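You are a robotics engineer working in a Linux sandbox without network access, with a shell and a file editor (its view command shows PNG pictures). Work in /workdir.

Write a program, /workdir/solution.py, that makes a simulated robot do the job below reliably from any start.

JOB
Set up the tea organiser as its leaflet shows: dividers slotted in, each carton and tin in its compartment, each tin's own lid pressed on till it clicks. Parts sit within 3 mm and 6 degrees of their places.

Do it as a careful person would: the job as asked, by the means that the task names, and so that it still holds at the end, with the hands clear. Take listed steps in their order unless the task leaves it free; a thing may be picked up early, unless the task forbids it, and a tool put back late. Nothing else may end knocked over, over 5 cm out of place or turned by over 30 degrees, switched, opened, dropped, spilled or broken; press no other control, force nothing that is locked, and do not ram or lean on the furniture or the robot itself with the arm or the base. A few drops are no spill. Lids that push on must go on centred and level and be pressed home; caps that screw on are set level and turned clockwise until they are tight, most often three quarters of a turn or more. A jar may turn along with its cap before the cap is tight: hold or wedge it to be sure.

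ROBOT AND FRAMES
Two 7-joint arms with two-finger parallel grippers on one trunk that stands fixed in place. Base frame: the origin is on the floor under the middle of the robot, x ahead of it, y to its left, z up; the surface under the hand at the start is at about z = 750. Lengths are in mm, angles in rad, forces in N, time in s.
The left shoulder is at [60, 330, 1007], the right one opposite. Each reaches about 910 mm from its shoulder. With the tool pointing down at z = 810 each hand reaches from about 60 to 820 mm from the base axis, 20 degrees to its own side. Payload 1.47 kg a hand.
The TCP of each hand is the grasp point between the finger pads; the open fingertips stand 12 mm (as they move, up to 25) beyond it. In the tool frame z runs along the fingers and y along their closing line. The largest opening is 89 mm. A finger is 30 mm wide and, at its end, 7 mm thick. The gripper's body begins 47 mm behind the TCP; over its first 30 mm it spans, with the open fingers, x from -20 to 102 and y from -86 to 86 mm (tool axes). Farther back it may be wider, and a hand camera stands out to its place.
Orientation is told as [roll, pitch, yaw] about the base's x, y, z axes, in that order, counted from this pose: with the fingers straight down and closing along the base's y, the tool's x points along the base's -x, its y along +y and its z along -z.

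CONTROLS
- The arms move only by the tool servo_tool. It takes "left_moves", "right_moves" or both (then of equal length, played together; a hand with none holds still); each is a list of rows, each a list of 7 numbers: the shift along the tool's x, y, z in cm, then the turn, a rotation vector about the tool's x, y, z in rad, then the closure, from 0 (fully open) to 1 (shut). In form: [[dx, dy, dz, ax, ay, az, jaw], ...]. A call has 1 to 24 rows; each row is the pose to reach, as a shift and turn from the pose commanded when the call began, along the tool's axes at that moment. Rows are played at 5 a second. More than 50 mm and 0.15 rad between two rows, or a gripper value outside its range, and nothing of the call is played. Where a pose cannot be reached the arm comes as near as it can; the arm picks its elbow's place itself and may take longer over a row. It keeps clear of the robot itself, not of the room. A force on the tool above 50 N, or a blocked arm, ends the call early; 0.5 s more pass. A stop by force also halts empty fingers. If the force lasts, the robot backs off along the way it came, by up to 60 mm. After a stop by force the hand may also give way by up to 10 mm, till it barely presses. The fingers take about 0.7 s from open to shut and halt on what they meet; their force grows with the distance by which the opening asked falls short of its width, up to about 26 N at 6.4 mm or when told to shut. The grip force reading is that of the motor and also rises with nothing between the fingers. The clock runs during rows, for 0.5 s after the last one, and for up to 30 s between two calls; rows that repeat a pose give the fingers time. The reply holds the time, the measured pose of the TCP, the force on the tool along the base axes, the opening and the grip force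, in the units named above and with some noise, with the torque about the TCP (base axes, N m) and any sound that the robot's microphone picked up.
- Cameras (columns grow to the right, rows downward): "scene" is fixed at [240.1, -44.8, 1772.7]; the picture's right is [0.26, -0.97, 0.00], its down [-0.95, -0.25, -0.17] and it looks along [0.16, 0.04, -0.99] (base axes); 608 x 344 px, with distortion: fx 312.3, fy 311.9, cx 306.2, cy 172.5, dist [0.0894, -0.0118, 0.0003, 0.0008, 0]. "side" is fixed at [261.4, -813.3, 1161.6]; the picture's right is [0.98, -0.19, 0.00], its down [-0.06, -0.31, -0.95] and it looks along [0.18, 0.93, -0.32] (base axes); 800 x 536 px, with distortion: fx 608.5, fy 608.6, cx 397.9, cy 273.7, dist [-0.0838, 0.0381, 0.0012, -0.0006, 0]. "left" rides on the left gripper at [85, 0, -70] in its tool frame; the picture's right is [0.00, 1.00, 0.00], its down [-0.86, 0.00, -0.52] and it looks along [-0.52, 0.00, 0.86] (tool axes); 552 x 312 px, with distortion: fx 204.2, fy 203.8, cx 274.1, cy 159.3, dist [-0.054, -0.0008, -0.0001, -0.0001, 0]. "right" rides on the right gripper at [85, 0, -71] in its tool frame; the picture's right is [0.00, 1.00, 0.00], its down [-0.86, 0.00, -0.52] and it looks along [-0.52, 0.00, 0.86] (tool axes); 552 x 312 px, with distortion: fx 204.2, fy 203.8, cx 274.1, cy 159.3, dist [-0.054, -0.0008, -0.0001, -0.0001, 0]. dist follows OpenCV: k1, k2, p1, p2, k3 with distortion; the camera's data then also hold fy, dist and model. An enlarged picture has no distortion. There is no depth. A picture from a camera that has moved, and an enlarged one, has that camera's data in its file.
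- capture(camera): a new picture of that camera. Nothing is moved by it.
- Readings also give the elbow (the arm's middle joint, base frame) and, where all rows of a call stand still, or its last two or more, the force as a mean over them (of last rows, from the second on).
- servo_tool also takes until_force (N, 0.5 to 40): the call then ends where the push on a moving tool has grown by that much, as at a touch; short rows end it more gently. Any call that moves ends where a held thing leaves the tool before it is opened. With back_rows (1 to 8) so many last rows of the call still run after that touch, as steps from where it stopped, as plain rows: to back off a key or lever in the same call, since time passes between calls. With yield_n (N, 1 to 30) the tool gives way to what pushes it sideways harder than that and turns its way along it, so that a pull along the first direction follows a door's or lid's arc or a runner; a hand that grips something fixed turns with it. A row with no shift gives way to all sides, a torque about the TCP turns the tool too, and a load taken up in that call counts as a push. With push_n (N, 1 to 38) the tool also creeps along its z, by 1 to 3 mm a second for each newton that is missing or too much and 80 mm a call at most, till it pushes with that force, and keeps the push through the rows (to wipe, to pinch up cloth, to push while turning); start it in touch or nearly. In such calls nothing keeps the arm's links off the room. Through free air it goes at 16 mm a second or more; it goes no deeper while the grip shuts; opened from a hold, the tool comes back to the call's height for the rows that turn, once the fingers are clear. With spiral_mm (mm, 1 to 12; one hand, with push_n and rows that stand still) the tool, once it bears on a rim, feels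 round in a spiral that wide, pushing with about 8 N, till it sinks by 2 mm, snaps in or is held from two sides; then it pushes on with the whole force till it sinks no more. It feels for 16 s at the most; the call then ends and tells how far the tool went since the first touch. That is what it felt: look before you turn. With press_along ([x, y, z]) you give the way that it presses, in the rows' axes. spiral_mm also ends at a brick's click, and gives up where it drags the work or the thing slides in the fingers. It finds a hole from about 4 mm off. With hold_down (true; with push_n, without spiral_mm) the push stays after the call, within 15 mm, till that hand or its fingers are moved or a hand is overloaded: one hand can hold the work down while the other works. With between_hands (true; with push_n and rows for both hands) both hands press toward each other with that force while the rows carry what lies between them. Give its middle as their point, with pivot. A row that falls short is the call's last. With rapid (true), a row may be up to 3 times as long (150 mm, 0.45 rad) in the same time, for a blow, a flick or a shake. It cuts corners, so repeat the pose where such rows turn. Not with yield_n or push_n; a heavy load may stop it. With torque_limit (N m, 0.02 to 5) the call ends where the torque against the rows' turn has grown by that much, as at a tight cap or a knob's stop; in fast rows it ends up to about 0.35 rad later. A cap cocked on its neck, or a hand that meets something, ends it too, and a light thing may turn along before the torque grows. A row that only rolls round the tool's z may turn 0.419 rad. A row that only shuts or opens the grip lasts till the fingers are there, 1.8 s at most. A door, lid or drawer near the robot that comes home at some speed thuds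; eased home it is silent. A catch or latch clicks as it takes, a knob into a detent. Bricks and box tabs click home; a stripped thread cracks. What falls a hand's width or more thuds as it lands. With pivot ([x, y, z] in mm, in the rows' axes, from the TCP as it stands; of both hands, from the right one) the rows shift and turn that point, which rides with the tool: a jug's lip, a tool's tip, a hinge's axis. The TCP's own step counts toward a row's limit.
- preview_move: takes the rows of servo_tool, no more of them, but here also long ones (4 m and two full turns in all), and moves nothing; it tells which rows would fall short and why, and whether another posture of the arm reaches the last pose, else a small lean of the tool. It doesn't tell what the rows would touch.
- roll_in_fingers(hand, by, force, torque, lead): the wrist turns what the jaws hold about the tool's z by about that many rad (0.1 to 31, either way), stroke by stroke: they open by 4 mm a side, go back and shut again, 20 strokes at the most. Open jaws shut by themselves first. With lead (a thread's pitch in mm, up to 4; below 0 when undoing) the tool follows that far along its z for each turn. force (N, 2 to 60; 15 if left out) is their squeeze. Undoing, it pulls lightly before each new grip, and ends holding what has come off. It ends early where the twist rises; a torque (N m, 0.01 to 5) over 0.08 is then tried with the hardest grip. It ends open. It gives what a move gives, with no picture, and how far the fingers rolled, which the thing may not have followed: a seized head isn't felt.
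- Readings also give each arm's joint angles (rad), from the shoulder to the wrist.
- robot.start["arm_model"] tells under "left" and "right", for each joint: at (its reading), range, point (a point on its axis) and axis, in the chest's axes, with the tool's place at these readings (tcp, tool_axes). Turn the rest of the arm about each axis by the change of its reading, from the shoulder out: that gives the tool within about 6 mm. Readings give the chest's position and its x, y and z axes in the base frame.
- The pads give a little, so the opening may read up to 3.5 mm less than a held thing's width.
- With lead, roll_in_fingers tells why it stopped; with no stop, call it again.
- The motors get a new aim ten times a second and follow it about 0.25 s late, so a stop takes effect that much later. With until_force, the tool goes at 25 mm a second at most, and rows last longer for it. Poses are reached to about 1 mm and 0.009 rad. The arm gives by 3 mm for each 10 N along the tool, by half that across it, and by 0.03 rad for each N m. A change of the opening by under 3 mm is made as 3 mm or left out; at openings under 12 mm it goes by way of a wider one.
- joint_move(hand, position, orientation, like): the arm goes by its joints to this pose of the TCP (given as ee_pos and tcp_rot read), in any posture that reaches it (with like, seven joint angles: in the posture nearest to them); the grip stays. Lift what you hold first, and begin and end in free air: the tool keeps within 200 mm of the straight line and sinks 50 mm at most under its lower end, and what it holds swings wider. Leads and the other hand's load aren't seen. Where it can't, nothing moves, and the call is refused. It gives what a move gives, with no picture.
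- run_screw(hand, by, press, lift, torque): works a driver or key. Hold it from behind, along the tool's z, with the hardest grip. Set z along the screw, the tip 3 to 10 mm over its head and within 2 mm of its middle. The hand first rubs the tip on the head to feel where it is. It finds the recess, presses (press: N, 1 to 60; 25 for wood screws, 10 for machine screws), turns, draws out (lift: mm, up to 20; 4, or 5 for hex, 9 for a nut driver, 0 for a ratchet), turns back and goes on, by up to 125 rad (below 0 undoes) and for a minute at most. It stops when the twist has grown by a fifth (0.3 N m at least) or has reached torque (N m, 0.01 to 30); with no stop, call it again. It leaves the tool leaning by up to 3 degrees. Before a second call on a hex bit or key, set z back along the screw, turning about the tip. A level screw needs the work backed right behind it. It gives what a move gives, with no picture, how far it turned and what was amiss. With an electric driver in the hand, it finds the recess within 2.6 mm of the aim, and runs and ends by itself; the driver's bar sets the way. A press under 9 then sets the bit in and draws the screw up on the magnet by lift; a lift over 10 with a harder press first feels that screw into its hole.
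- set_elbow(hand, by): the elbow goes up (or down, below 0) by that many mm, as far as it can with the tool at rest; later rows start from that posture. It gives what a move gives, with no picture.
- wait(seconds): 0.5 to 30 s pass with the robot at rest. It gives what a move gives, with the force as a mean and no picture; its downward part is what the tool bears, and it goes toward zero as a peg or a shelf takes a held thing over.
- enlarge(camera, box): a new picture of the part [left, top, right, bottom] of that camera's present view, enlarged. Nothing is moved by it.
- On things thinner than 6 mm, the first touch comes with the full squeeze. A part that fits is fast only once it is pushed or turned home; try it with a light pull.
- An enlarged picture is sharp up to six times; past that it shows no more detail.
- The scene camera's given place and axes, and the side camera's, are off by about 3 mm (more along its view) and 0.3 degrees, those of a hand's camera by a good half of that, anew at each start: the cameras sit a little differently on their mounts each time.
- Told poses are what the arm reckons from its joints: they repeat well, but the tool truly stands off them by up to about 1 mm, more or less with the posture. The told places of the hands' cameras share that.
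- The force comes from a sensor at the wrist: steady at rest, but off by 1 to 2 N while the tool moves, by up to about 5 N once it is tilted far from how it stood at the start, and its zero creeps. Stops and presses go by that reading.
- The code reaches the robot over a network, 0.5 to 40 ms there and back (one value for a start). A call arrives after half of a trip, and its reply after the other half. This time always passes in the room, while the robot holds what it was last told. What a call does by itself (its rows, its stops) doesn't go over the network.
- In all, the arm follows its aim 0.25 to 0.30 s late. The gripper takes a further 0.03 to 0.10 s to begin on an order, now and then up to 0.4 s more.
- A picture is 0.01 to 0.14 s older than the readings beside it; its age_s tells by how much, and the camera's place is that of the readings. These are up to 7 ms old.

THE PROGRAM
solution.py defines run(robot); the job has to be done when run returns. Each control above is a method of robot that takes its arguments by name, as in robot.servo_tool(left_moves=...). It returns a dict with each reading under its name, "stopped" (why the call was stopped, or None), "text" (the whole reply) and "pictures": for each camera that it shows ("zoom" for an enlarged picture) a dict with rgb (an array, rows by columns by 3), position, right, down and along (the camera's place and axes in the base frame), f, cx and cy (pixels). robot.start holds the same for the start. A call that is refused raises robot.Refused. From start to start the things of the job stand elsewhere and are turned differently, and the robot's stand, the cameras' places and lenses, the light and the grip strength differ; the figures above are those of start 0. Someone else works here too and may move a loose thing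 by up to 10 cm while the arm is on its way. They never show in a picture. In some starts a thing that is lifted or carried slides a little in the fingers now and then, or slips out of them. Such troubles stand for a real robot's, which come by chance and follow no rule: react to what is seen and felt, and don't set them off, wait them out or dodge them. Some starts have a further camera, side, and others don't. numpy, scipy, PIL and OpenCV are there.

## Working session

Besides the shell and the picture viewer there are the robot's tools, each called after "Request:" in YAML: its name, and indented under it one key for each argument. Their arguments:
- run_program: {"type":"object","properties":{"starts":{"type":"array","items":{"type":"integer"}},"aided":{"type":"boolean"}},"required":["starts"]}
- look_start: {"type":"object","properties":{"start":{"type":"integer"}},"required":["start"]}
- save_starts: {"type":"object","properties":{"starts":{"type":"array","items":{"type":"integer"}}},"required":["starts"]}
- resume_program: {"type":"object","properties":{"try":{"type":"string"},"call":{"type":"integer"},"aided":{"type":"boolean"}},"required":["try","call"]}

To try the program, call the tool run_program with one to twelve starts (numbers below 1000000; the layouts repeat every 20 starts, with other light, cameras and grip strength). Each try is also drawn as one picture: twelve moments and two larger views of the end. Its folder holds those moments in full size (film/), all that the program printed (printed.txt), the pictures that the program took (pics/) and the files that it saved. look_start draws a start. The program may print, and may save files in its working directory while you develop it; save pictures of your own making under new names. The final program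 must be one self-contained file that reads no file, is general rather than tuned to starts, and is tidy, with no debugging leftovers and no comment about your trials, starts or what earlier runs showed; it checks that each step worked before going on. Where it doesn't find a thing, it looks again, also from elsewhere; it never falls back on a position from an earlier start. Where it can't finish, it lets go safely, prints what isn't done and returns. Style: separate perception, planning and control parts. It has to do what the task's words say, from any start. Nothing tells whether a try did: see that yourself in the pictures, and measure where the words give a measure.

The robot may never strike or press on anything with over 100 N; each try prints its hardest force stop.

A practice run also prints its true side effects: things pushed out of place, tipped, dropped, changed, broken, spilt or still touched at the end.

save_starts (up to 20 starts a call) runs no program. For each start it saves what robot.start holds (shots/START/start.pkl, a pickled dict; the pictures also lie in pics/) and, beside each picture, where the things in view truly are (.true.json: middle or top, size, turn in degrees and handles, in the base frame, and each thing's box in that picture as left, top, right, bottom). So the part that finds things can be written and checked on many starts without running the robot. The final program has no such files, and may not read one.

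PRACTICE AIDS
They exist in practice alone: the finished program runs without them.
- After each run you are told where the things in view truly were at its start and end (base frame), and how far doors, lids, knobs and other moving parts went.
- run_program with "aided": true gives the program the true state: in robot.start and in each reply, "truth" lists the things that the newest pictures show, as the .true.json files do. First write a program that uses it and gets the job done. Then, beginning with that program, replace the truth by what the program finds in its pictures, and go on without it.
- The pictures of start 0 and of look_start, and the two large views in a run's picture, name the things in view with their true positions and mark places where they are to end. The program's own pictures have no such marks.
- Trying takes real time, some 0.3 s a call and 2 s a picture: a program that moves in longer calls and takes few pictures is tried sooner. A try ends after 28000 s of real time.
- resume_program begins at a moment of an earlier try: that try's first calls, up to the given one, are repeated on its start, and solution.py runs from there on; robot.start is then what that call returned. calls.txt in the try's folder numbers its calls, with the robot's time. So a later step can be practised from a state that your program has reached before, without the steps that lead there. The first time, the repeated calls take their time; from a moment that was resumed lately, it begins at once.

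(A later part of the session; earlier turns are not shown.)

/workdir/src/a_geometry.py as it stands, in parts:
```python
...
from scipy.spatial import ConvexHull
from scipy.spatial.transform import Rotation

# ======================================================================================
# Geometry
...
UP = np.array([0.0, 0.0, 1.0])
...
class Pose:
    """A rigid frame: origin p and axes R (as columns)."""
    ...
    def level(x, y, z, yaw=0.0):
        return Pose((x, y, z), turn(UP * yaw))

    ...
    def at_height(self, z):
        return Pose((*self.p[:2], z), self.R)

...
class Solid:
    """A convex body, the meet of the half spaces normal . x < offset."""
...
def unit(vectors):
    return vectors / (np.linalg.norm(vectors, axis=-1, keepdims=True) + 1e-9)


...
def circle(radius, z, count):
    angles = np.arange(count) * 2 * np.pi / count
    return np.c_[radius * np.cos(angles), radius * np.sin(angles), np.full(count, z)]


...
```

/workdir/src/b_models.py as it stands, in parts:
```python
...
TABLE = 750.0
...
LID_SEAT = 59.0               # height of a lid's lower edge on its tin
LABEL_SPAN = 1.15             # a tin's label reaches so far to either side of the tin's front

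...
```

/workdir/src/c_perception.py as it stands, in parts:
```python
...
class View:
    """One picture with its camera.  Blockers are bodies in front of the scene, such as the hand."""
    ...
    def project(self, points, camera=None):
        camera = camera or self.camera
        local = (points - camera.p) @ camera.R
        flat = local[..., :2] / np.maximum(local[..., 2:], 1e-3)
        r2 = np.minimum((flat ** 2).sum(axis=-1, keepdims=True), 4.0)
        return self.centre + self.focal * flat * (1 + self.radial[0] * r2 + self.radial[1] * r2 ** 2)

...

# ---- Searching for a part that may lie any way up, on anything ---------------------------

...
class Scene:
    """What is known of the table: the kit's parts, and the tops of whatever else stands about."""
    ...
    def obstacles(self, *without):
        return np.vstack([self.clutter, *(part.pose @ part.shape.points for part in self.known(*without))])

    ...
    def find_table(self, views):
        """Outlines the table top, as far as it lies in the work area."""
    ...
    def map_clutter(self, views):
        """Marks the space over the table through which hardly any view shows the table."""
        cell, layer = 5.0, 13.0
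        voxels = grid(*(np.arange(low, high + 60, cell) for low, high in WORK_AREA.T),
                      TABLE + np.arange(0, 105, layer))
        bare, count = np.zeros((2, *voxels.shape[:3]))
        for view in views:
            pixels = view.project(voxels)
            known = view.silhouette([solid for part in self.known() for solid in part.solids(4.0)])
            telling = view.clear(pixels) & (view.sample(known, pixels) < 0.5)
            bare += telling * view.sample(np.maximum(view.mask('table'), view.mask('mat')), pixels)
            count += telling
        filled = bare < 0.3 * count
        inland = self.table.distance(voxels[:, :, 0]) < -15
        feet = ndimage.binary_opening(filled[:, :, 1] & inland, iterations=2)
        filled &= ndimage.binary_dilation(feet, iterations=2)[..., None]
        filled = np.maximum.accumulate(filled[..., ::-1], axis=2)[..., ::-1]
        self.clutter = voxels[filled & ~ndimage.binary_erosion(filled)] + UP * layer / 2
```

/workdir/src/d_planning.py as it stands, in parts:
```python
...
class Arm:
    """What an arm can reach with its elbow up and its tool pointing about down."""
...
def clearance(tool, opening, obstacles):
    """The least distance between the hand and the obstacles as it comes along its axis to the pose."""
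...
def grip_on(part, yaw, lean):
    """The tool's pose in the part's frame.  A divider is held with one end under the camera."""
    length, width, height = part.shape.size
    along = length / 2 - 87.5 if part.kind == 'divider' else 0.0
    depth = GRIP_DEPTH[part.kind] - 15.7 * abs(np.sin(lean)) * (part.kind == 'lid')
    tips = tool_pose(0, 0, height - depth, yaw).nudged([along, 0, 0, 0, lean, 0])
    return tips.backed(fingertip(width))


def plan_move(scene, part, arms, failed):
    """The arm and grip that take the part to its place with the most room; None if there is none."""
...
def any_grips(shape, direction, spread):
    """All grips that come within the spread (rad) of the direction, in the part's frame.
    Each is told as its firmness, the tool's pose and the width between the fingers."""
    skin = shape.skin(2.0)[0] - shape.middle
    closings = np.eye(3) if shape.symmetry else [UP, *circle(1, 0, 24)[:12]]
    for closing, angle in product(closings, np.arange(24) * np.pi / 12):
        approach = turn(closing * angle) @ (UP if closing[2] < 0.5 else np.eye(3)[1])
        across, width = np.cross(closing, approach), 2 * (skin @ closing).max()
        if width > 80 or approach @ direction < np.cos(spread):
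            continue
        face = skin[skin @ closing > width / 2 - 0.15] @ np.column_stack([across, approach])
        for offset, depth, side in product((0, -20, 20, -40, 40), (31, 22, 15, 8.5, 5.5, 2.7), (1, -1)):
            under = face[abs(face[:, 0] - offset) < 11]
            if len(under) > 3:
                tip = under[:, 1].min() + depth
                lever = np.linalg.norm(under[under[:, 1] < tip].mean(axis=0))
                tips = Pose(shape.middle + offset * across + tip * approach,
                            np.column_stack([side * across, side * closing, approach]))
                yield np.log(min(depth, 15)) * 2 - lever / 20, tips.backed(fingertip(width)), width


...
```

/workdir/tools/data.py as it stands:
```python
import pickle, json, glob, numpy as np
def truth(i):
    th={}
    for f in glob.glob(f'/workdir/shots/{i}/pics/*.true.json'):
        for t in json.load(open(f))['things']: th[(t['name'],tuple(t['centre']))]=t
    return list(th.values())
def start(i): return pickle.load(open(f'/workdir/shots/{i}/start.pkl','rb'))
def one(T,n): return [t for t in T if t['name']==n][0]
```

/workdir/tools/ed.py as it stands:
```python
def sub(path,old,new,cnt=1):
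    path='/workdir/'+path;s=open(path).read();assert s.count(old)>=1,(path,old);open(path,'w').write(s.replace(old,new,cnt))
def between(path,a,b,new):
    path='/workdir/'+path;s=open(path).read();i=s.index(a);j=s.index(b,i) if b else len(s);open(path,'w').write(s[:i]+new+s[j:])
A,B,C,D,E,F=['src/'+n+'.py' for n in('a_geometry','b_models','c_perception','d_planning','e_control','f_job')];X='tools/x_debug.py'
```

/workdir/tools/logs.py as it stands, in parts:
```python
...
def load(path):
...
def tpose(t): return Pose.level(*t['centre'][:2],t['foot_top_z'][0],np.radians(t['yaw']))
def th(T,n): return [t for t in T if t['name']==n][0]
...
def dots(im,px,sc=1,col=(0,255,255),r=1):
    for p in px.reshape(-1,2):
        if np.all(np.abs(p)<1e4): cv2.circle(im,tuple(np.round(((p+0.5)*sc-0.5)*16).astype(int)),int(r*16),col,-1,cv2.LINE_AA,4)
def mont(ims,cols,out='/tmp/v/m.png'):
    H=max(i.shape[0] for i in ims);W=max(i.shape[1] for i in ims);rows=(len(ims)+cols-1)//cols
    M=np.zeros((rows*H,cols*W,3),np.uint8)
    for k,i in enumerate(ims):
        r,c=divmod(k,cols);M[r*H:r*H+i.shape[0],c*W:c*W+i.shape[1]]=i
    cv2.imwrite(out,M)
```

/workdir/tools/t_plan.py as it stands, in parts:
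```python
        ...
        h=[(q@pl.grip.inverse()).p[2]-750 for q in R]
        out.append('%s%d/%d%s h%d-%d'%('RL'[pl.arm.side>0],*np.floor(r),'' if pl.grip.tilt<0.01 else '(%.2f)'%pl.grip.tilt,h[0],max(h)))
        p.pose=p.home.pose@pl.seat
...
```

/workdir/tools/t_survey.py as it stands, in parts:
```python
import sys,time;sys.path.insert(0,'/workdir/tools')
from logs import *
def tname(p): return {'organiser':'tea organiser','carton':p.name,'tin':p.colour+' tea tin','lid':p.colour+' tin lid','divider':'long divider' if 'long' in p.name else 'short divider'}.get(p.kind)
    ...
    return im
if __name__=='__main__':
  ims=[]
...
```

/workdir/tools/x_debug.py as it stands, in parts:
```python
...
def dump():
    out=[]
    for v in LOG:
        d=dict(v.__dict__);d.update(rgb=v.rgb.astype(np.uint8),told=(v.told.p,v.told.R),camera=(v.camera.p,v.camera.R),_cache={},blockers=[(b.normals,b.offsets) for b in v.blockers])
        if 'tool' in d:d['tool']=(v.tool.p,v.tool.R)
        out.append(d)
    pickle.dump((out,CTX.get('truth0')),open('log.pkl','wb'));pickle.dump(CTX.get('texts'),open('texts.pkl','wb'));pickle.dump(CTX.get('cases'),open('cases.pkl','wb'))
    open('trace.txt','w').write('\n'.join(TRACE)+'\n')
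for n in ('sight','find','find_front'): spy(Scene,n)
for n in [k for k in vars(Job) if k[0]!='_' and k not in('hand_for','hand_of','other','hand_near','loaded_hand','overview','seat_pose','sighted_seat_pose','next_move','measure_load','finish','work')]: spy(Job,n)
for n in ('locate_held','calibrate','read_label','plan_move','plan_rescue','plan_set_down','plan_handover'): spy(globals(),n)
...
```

View /tmp/o.png

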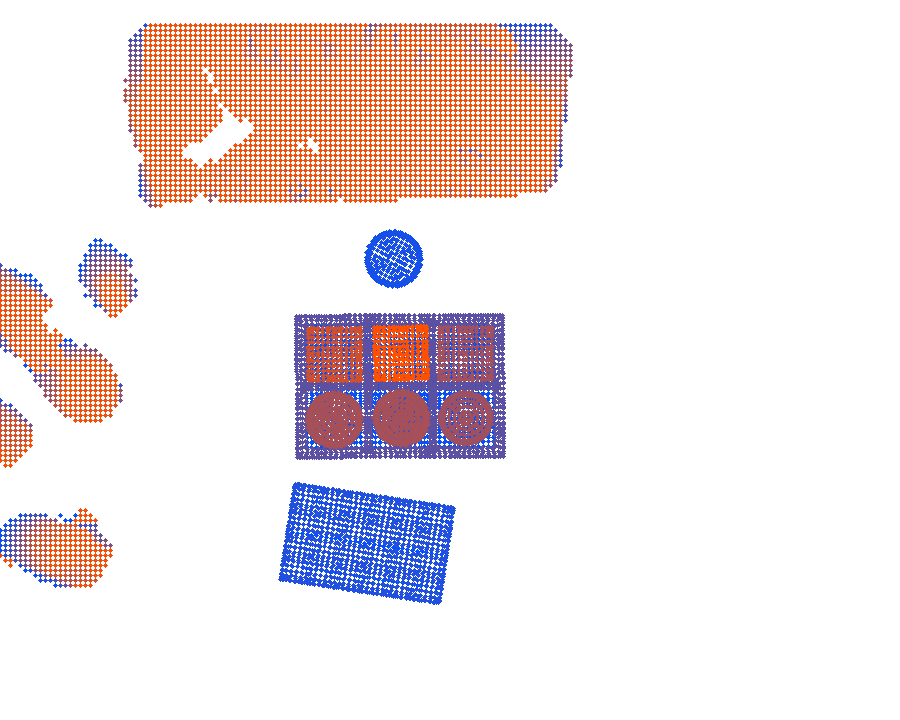

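View /workdir/runs/028_start30/film/08_765s.png

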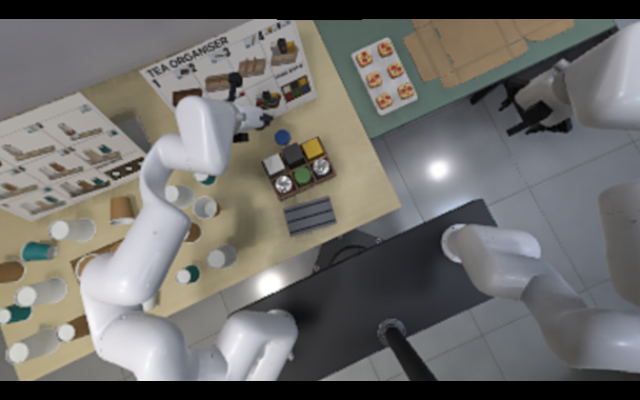

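```bash
cd /workdir && python3 - <<'E'
import sys;sys.path.insert(0,'tools')
import data,numpy as np
for i in (10,11,0,3):
    T=data.truth(i)
    for t in T:
        if 'leaf' in t['name'] or 'organiser' in t['name'] or 'lid' in t['name'] or 'poster' in t['name']: print(i,{k:v for k,v in t.items() if k not in('box',)})
print([t['name'] for t in data.truth(10)])
E
ls runs/028_start30/pics | head -20; ls runs/028_start30/pics | wc -l; ls shots/10 shots/10/pics
```

```text
10 {'name': 'tea organiser', 'centre': [503.0, 50.0, 771.0], 'size': [206.0, 141.0, 42.0], 'yaw': -90.0, 'tilt': 0, 'foot_top_z': [750.0, 792.0]}
10 {'name': 'red tin lid', 'centre': [637.0, 140.0, 755.0], 'size': [55.0, 55.0, 10.0], 'yaw': -92.0, 'tilt': 0, 'foot_top_z': [750.0, 760.0]}
10 {'name': 'green tin lid', 'centre': [668.0, -169.0, 755.0], 'size': [55.0, 55.0, 10.0], 'yaw': -110.0, 'tilt': 0, 'foot_top_z': [750.0, 760.0]}
10 {'name': 'blue tin lid', 'centre': [630.0, 58.0, 755.0], 'size': [55.0, 55.0, 10.0], 'yaw': 71.0, 'tilt': 0, 'foot_top_z': [750.0, 760.0]}
11 {'name': 'tea organiser', 'centre': [565.0, 52.0, 771.0], 'size': [206.0, 141.0, 42.0], 'yaw': -89.0, 'tilt': 0, 'foot_top_z': [750.0, 792.0]}
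11 {'name': 'red tin lid', 'centre': [718.0, -1.0, 755.0], 'size': [55.0, 55.0, 10.0], 'yaw': -59.0, 'tilt': 0, 'foot_top_z': [750.0, 760.0]}
11 {'name': 'green tin lid', 'centre': [682.0, -128.0, 755.0], 'size': [55.0, 55.0, 10.0], 'yaw': -74.0, 'tilt': 0, 'foot_top_z': [750.0, 760.0]}
11 {'name': 'blue tin lid', 'centre': [709.0, 242.0, 755.0], 'size': [55.0, 55.0, 10.0], 'yaw': 28.0, 'tilt': 0, 'foot_top_z': [750.0, 760.0]}
0 {'name': 'tea organiser', 'centre': [472.0, -23.0, 771.0], 'size': [206.0, 141.0, 42.0], 'yaw': -98.0, 'tilt': 0, 'foot_top_z': [750.0, 792.0]}
0 {'name': 'red tin lid', 'centre': [647.0, 96.0, 755.0], 'size': [55.0, 55.0, 10.0], 'yaw': 58.0, 'tilt': 0, 'foot_top_z': [750.0, 760.0]}
0 {'name': 'green tin lid', 'centre': [636.0, -85.0, 755.0], 'size': [55.0, 55.0, 10.0], 'yaw': -6.0, 'tilt': 0, 'foot_top_z': [750.0, 760.0]}
0 {'name': 'blue tin lid', 'centre': [650.0, -4.0, 755.0], 'size': [55.0, 55.0, 10.0], 'yaw': 99.0, 'tilt': 0, 'foot_top_z': [750.0, 760.0]}
3 {'name': 'tea organiser', 'centre': [451.0, 6.0, 771.0], 'size': [206.0, 141.0, 42.0], 'yaw': -89.0, 'tilt': 0, 'foot_top_z': [750.0, 792.0]}
3 {'name': 'red tin lid', 'centre': [546.0, -263.0, 755.0], 'size': [55.0, 55.0, 10.0], 'yaw': 92.0, 'tilt': 0, 'foot_top_z': [750.0, 760.0]}
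3 {'name': 'green tin lid', 'centre': [607.0, -115.0, 755.0], 'size': [55.0, 55.0, 10.0], 'yaw': -42.0, 'tilt': 0, 'foot_top_z': [750.0, 760.0]}
3 {'name': 'blue tin lid', 'centre': [599.0, 101.0, 755.0], 'size': [55.0, 55.0, 10.0], 'yaw': 156.0, 'tilt': 0, 'foot_top_z': [750.0, 760.0]}
['tea organiser', 'long divider', 'short divider', 'short divider', 'red tea tin', 'green tea tin', 'blue tea tin', 'sugar carton', 'stirrer carton', 'sweetener carton', 'red tin lid', 'green tin lid', 'blue tin lid', 'large paper cup', 'medium paper cup', 'medium paper cup']
000_left.json
000_left.png
000_right.json
000_right.png
000_scene.json
000_scene.png
000_side.json
000_side.png
003_zoom.json
003_zoom.png
006_right.json
006_right.png
009_right.json
009_right.png
013_left.json
013_left.png
016_left.json
016_left.png
020_zoom.json
020_zoom.png
432
shots/10:
pics
start.pkl

shots/10/pics:
000_left.json
000_left.png
000_left.true.json
000_right.json
000_right.png
000_right.true.json
000_scene.json
000_scene.png
000_scene.true.json
000_side.json
000_side.png
000_side.true.json
```

```bash
cd /workdir && python3 - <<'E'
import cv2,numpy as np
a=cv2.imread('shots/10/pics/000_side.png');b=cv2.imread('runs/028_start30/pics/006_right.png');c=cv2.imread('runs/028_start30/pics/009_right.png');d=cv2.imread('runs/028_start30/pics/013_left.png');e=cv2.imread('runs/028_start30/pics/003_zoom.png')
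print(a.shape,b.shape,e.shape)
r=lambda x:cv2.resize(x,(700,400))
cv2.imwrite('/tmp/o.png',np.vstack([np.hstack([r(a[100:500,100:800]),r(b)]),np.hstack([r(c),r(d)])]))
E
```

```text
(536, 800, 3) (312, 552, 3) (346, 608, 3)
```

View /tmp/o.png

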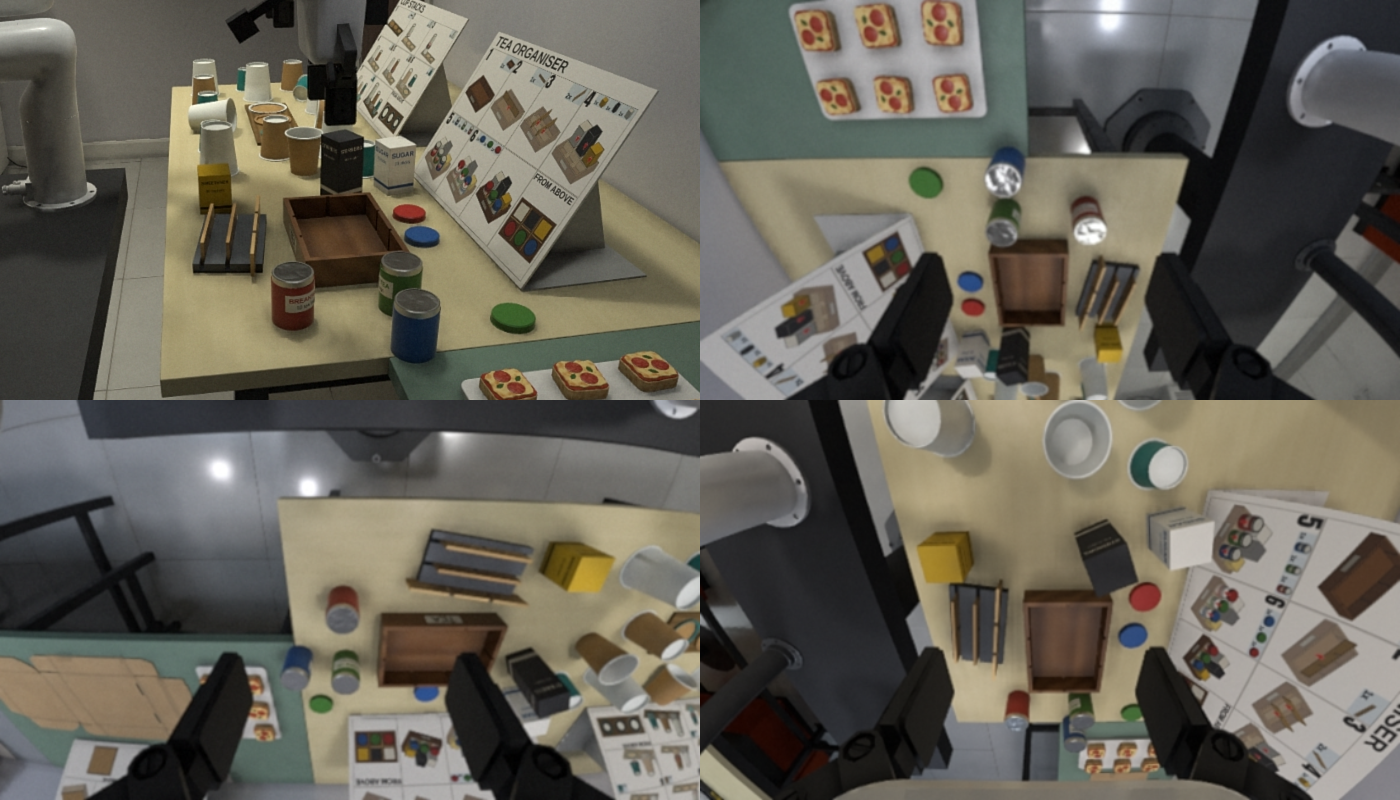

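```bash
cd /workdir && cat tools/data.py | head -40; python3 - <<'E'
import cv2,numpy as np,glob,os
ims=[]
for i in range(20):
    f=f'shots/{i}/pics/000_scene.png'
    ims.append(cv2.resize(cv2.imread(f)[0:260,130:480],(350,260)))
cv2.imwrite('/tmp/o.png',np.vstack([np.hstack(ims[k:k+5]) for k in range(0,20,5)]))
print([i for i in range(20) if os.path.exists(f'shots/{i}/pics/000_side.png')])
E
```

```text
import pickle, json, glob, numpy as np
def truth(i):
    th={}
    for f in glob.glob(f'/workdir/shots/{i}/pics/*.true.json'):
        for t in json.load(open(f))['things']: th[(t['name'],tuple(t['centre']))]=t
    return list(th.values())
def start(i): return pickle.load(open(f'/workdir/shots/{i}/start.pkl','rb'))
def one(T,n): return [t for t in T if t['name']==n][0]
[0, 1, 2, 3, 4, 5, 6, 7, 8, 9, 10, 11, 12, 13, 14, 15, 16, 17, 18, 19]
```

View /tmp/o.png

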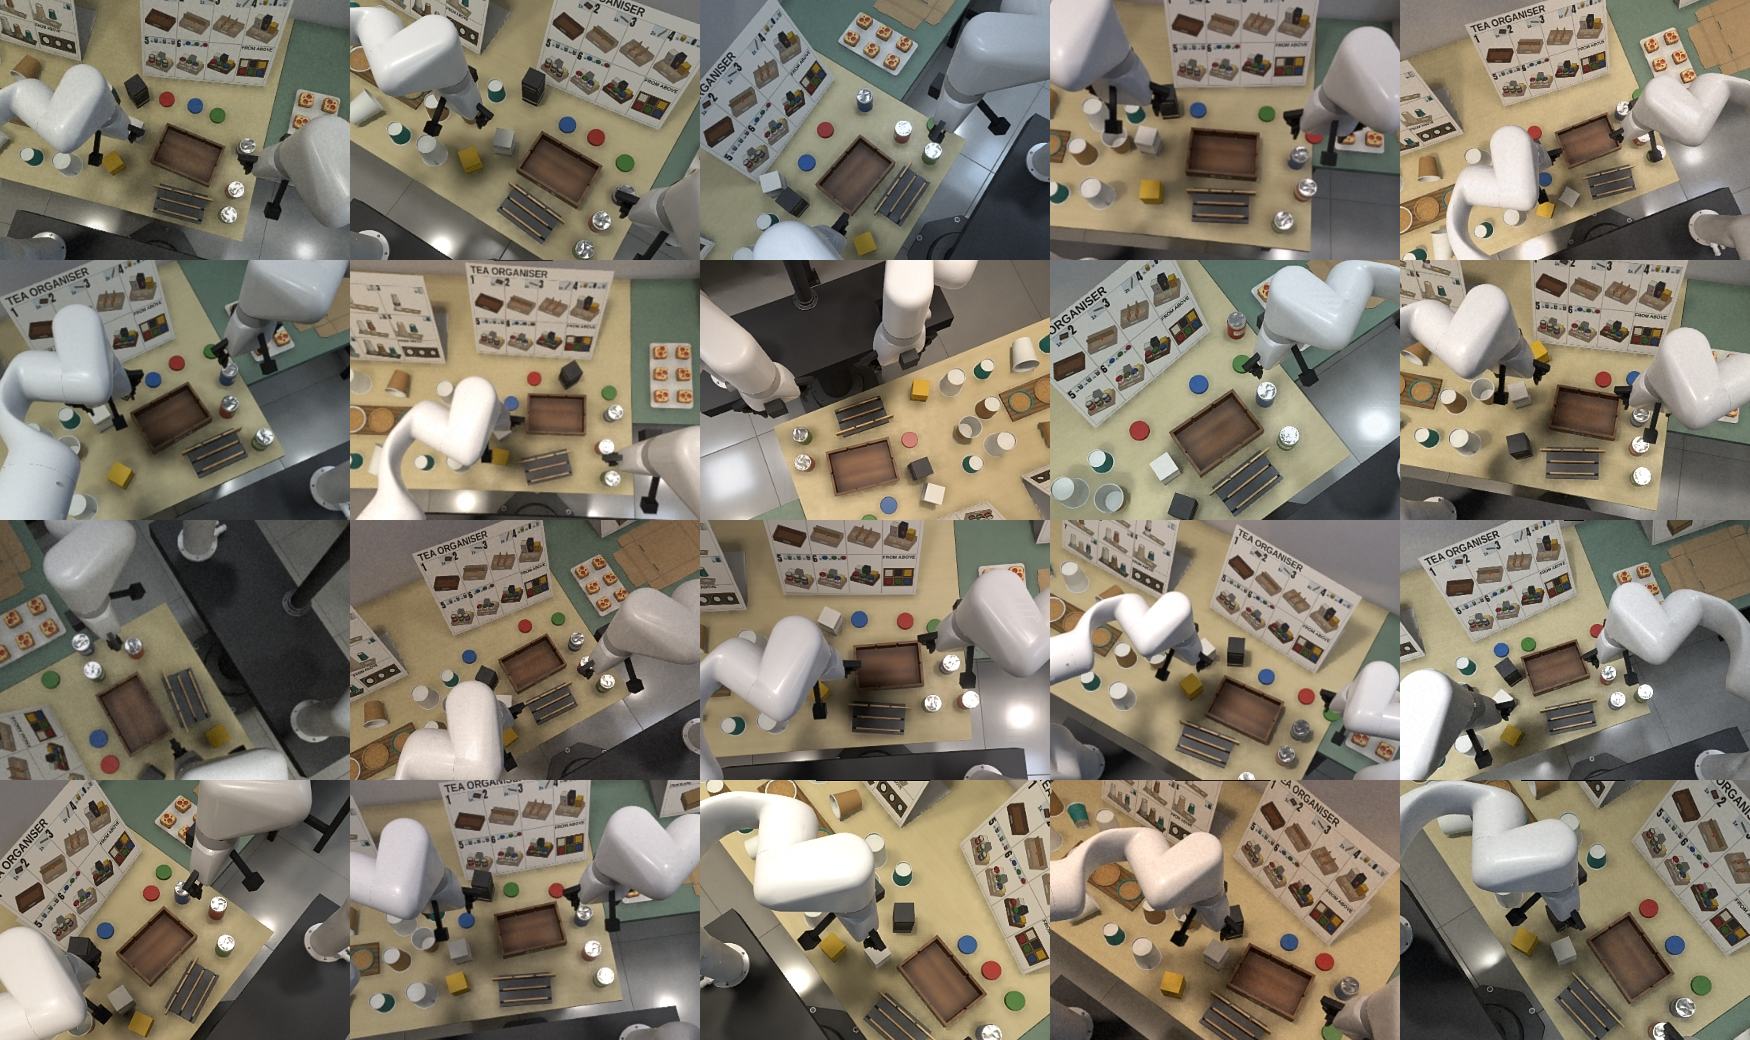

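```bash
cd /workdir && python3 - <<'E'
import sys;sys.path.insert(0,'tools');sys.path.insert(0,'src')
import data,numpy as np
from c_perception import *
from scipy.optimize import least_squares
s=data.start(10);v=View(s['pictures']['side'])
px={'bl':(515,281),'br':(627,388),'tr':(757,190),'tl':(600,133)}
def model(q):
    x,y,yaw,w,h,a=q;P=Pose.level(x,y,750,yaw)
    up=np.array([np.cos(a),0,np.sin(a)])*h
    return P@np.array([(0,w/2,0),(0,-w/2,0),(0,-w/2,0)+up,(0,w/2,0)+up])
r=least_squares(lambda q:(v.project(model(q))-np.array(list(px.values()))).ravel(),[700,100,0,400,300,1]);print(r.x.round(2),np.degrees(r.x[-1]),r.fun.round(1));print(model(r.x).round())
E
```

```text
[7.0460e+02 9.7300e+01 7.0000e-02 3.9201e+02 2.9946e+02 1.0700e+00] 61.31117901319188 [-0.2 -0.8  0.2  0.7 -0.2 -1.   0.3  1.4]
[[ 692.  293.  750.]
 [ 717.  -98.  750.]
 [ 861.  -89. 1013.]
 [ 835.  302. 1013.]]
```

```bash
cd /workdir && cat tools/logs.py; ls runs | tr '\n' ' '; du -sh runs; df -h /workdir | tail -1; nproc; free -g | head -2
```

```text
import sys,pickle,numpy as np,cv2
sys.path.insert(0,'/workdir/src')
from c_perception import *
np.set_printoptions(precision=3,suppress=True,linewidth=200)
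def load(path):
    L,T=pickle.load(open(path,'rb'));V=[]
    for d in L:
        v=View.__new__(View);v.__dict__.update(d);v._cache={}
        v.told=Pose(*d['told']);v.camera=Pose(*d['camera']) if 'camera' in d else v.told;v.rgb=d['rgb'].astype(np.float32)
        v.blockers=[Solid(*b) for b in d['blockers']]
        if 'tool' in d:v.tool=Pose(*d['tool'])
        V.append(v)
    return V,T
def tpose(t): return Pose.level(*t['centre'][:2],t['foot_top_z'][0],np.radians(t['yaw']))
def th(T,n): return [t for t in T if t['name']==n][0]
def img(v,sc=1):
    im=np.ascontiguousarray(v.rgb.astype(np.uint8)[...,::-1])
    return cv2.resize(im,None,fx=sc,fy=sc,interpolation=cv2.INTER_CUBIC) if sc!=1 else im
def dots(im,px,sc=1,col=(0,255,255),r=1):
    for p in px.reshape(-1,2):
        if np.all(np.abs(p)<1e4): cv2.circle(im,tuple(np.round(((p+0.5)*sc-0.5)*16).astype(int)),int(r*16),col,-1,cv2.LINE_AA,4)
def mont(ims,cols,out='/tmp/v/m.png'):
    H=max(i.shape[0] for i in ims);W=max(i.shape[1] for i in ims);rows=(len(ims)+cols-1)//cols
    M=np.zeros((rows*H,cols*W,3),np.uint8)
    for k,i in enumerate(ims):
        r,c=divmod(k,cols);M[r*H:r*H+i.shape[0],c*W:c*W+i.shape[1]]=i
    cv2.imwrite(out,M)
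018_start2 018_start3 018_start4 018_start5 018_start6 018_start7 019_start3 020_start3 021_start3 022_start10 022_start11 022_start12 022_start13 022_start14 022_start15 022_start16 022_start17 022_start18 022_start19 022_start8 022_start9 023_start12 023_start18 023_start9 024_start0 024_start1 024_start2 024_start4 025_start0 026_start0 026_start1 026_start2 026_start4 027_start0 027_start1 027_start4 027_start5 028_start23 028_start26 028_start27 028_start30 028_start31 028_start33 3.6G	runs
/dev/vda        252G  5.4G   76G   7% /
2
               total        used        free      shared  buff/cache   available
Mem:               3           0           3           0           0           3
```

```bash
cd /workdir && cp -r src /tmp/src_v5 && cat > /tmp/e.py <<'E'
import sys;sys.path.insert(0,'/workdir/tools')
from ed import *
sub(A,"from scipy.spatial.transform import Rotation\n","from scipy.spatial.transform import Rotation\nfrom scipy.stats import siegelslopes\n")
sub(B,"LABEL_SPAN = 1.15 ","LEAFLET_SLOPE = 2.0           # the leaflet's board leans back at least so far: rise over run\nLABEL_SPAN = 1.15 ")
sub(C,'''# ---- Searching for a part that may lie any way up''','''def over_leaflet(voxels, feet):
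    """Which voxels lie over the leaflet's face.  Of all the feet, its board has the largest."""
    patches, _ = ndimage.label(feet)
    board = patches == np.bincount(patches.ravel(), feet.ravel()).argmax()
    x, y, z = np.moveaxis(voxels, -1, 0)
    front_x, front_y = voxels[board.argmax(axis=0), np.arange(board.shape[1]), 0][board.any(axis=0), :2].T
    slant, offset = siegelslopes(front_x, front_y)
    edge = front_y[abs(front_x - offset - slant * front_y) < 8]
    if len(edge) < 50:
        return np.zeros(x.shape, bool)
    behind = x - offset - slant * y
    return (behind > -15) & (edge[0] - 15 < y) & (y < edge[-1] + 15) & (z - TABLE > LEAFLET_SLOPE * behind)


# ---- Searching for a part that may lie any way up''')
sub(C,"axis=2)[..., ::-1]\n","axis=2)[..., ::-1] & ~over_leaflet(voxels, feet)\n")
sub(D,'''    """The tool's pose in the part's frame.  A divider is held with one end under the camera."""
    length, width, height = part.shape.size
    along = length / 2 - 87.5 if part.kind == 'divider' else 0.0
''','''    """The tool's pose in the part's frame.  A divider is held with one end under the camera.
    Leaning fingers take a lid near their lower corners, which alone reach down its low wall."""
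    length, width, height = part.shape.size
    along = {'divider': length / 2 - 87.5, 'lid': 8.0 * np.sign(lean)}.get(part.kind, 0.0)
''')
sub(D,"if len(under) > 3:","if len(under) > 3 and depth > min(np.ptp(under[:, 1]), 5):")
E
python3 /tmp/e.py && cat > tools/t_plan2.py <<'E'
import sys,time,glob,os;sys.path.insert(0,'/workdir/tools')
from logs import *
from d_planning import *
from t_survey import tname
arms=[Arm(-1),Arm(1)]
def cache():
    out={}
    for f in sorted(glob.glob('/workdir/runs/*/log.pkl')):
        n=int(f.split('start')[1].split('/')[0]);L,T=pickle.load(open(f,'rb'))
        if T and len(L)>8: out[n]=([L[3]]+[d for d in L[:9] if d['tag']=='overview'],T+[t for d in L[:9] for t in d.get('truth') or []])
    pickle.dump(out,open('/tmp/surveys.pkl','wb'))
def scene(n,D):
    import data
    L,_=D[n];V=[]
    for d in L:
        v=View.__new__(View);v.__dict__.update(d);v._cache={};v.told=Pose(*d['told']);v.camera=Pose(*d['camera']);v.rgb=d['rgb'].astype(np.float32);v.blockers=[Solid(*b) for b in d['blockers']];V.append(v)
    T=list({(t['name'],tuple(t['centre'])):t for t in D[n][1]}.values());S=Scene()
    sh=sorted([t for t in T if t['name']=='short divider'],key=lambda t:-t['centre'][0])
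    for p in S.parts:
        if p.kind=='stand': p.pose=tpose(sh[0]).at_height(750)
        elif 'short' in p.name: p.pose=tpose(sh[-(p.name[0]=='r')])
        else: p.pose=tpose(th(T,tname(p)))
    S.find_table(V);S.map_clutter(V);return S
def plot(S):
    im=np.full((360,450,3),255,np.uint8);ob=S.obstacles();ob=ob[np.argsort(ob[:,2])]
    for x,y,z in ob:
        h=int(np.clip((z-750)*2.2,0,255));cv2.circle(im,(int(250-y/2),int(445-x/2)),1,(255-h,80,h),-1)
    return im
def plans(S):
    out=[]
    for p in S.parts[5:]:
        pl=plan_move(S,p,arms,[])
        if pl is None: out.append(p.name+' NONE');p.pose=p.home.pose@p.place;continue
        a,b=p.pose@pl.grip,p.home.pose@pl.seat@pl.grip
        r=[clearance(a,pl.width+4.6,S.obstacles(p)),clearance(b,pl.width+4.6,S.obstacles(p,p.home))]
        out.append('%s%d/%d%s'%('RL'[pl.arm.side>0],*np.floor(r),'' if pl.grip.tilt<0.01 else '(%.2f)'%pl.grip.tilt))
        p.pose=p.home.pose@pl.seat
    return ' '.join(out)
def one(n):
    S=scene(n,pickle.load(open('/tmp/surveys.pkl','rb')));im=plot(S);cv2.putText(im,str(n),(5,350),0,0.8,(0,0,0),2)
    for p in S.parts[2:5]: p.pose=p.home.pose@p.place
    return im,'%d %s'%(n,plans(S))
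if __name__=='__main__':
    if 'cache' in sys.argv: cache()
    from multiprocessing import Pool
    R=Pool(2).map(one,sorted(pickle.load(open('/tmp/surveys.pkl','rb'))),1)
    print(*[r[1] for r in R],sep='\n');os.makedirs('/tmp/v',exist_ok=True);mont([r[0][:300,:400] for r in R],5)
E
time python3 tools/t_plan2.py cache
```

```text
0 L15/8 L15/15 L15/15 R12/6 R15/1 R15/3 R11/2 L15/2 R15/2
1 L14/8 L15/15 L15/15(0.12) R15/6 R15/1 R15/3 R15/2 R15/7(0.12) L15/7(0.12)
2 L15/8 L15/15 L15/15 R15/7 R15/1 R15/3 R15/2 R15/7(0.12) L9/2
3 L15/8 L15/15 L15/15 R15/6 R15/1 R15/3 R15/2 R15/2 L15/2
4 L15/8 L15/15 L15/15 R15/6 R15/1 R15/3 R15/2 L14/2 L15/2
5 L13/8 L15/15 L15/15 R15/6 R15/1 R15/3 R15/2 R15/2 L13/2
6 L15/8 L15/15 R15/15 R15/6 R15/1 R15/3 R15/2 L12/2 L14/2
7 L15/8 L15/15 L15/15 R15/6 R15/1 R15/3 R1/2(0.12) L12/2 L7/7(0.12)
9 L15/8 L15/15 L15/15 R15/6 R15/1 R15/3 R15/2 R12/2 R15/2
11 L15/8 L15/15 L15/15 R15/6 R15/1 R15/3 R15/2 R15/5(0.22) L15/2
12 L15/8 L15/15 L15/15 R15/12 R15/1 R15/1 R15/2 R15/2 L15/2
13 L15/8 L15/15 L15/15 R15/6 R15/1 R15/3 R15/2 R15/2 R13/2
15 L10/8 L15/15 L15/15 R15/6 R15/1 R15/3 R15/2 R15/2 L13/2
18 L15/8 L15/15 L15/15 R15/6 R15/1 R15/3 R15/2 R10/2 R15/2
23 L15/8 L15/15 L15/15 R15/6 R15/1 R15/3 R15/2 R15/2 L15/2
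26 L15/8 L15/15 R15/15 R15/6 R15/1 R15/3 R15/2 L12/2 L12/2
27 L15/8 L15/15 L15/15 R15/6 R15/1 R15/3 R14/2(0.12) L12/2 L15/7(0.12)
30 L15/8 L15/15 L15/15 R15/6 R15/1 R15/3 R15/2 L12/2 L5/2
31 L15/8 L15/15 L15/15 R15/6 R15/1 R15/3 R15/2 R15/5(0.22) L15/2
33 L15/8 L15/15 L15/15 R15/6 R15/1 R15/3 R15/2 R15/2 R13/2
real	0m46.564s
user	1m24.513s
sys	0m2.488s
```

View /tmp/v/m.png

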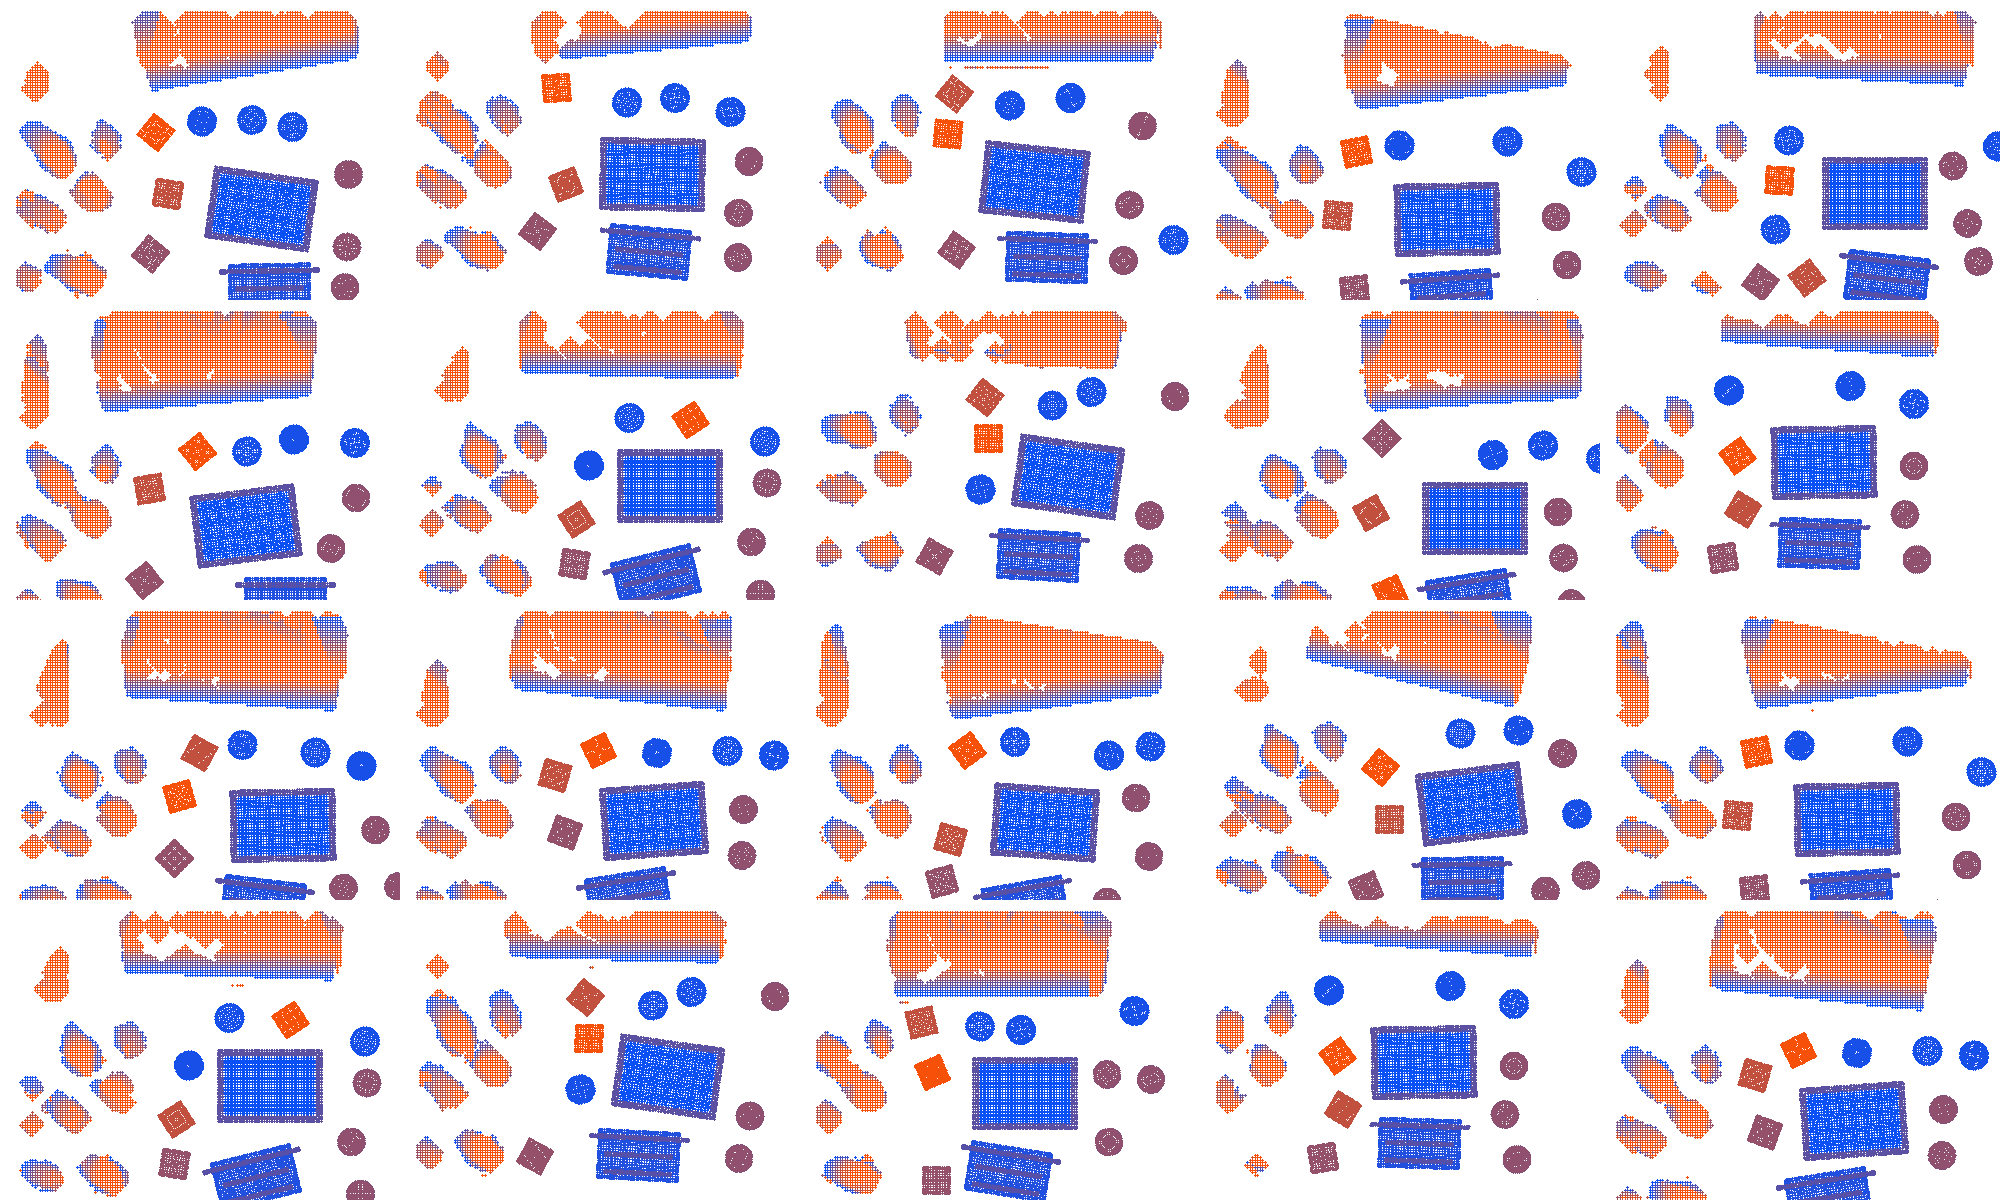

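```bash
cd /workdir && cat > /tmp/e.py <<'E'
import sys;sys.path.insert(0,'/workdir/tools')
from ed import *
sub(C,"patches, _ = ndimage.label(feet)\n    board = patches == np.bincount(patches.ravel(), feet.ravel()).argmax()","patches, _ = ndimage.label(ndimage.binary_dilation(feet, iterations=2))\n    board = feet & (patches == np.bincount(patches.ravel(), feet.ravel()).argmax())")
sub(C,"(behind > -15) & (edge[0] - 15 < y) & (y < edge[-1] + 15)","(behind > -25) & (edge[0] - 15 < y) & (y < edge[-1] + 15)")
E
python3 /tmp/e.py; cat > /tmp/t6.py <<'E'
import sys;sys.path.insert(0,'/workdir/tools')
from t_plan2 import *
import c_perception as cp,data
D=pickle.load(open('/tmp/surveys.pkl','rb'))
_s=cp.siegelslopes;last={}
def ss(x,y):
    r=_s(x,y);e=y[abs(x-r[1]-r[0]*y)<8];last['f']=(r[0],r[1],e[0],e[-1]);return r
cp.siegelslopes=ss
ims=[]
for n in (0,3,7,12,18,15):
    S=scene(n,D);a,b,y0,y1=last['f'];print(n,np.round(last['f'],2))
    v=View(data.start(n)['pictures']['side']);im=img(v)
    nrm=unit(np.array([1,-a,0]))
    for y in (y0,y1):
        P=np.array([b+a*y,y,750])+np.outer(np.arange(0,301,15),nrm*0.5+UP*0.866)
        dots(im,v.project(P),1,(0,0,255),2)
    ims.append(cv2.resize(im,(600,402)))
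mont(ims,3)
E
python3 /tmp/t6.py
```

```text
0 [  -0.16  739.06 -210.    195.  ]
3 [  -0.12  691.7  -225.    180.  ]
7 [   0.05  771.15 -130.    280.  ]
12 [   0.06  679.6  -165.    240.  ]
18 [   0.23  705.   -115.    280.  ]
15 [  -0.12  675.   -210.    185.  ]
```

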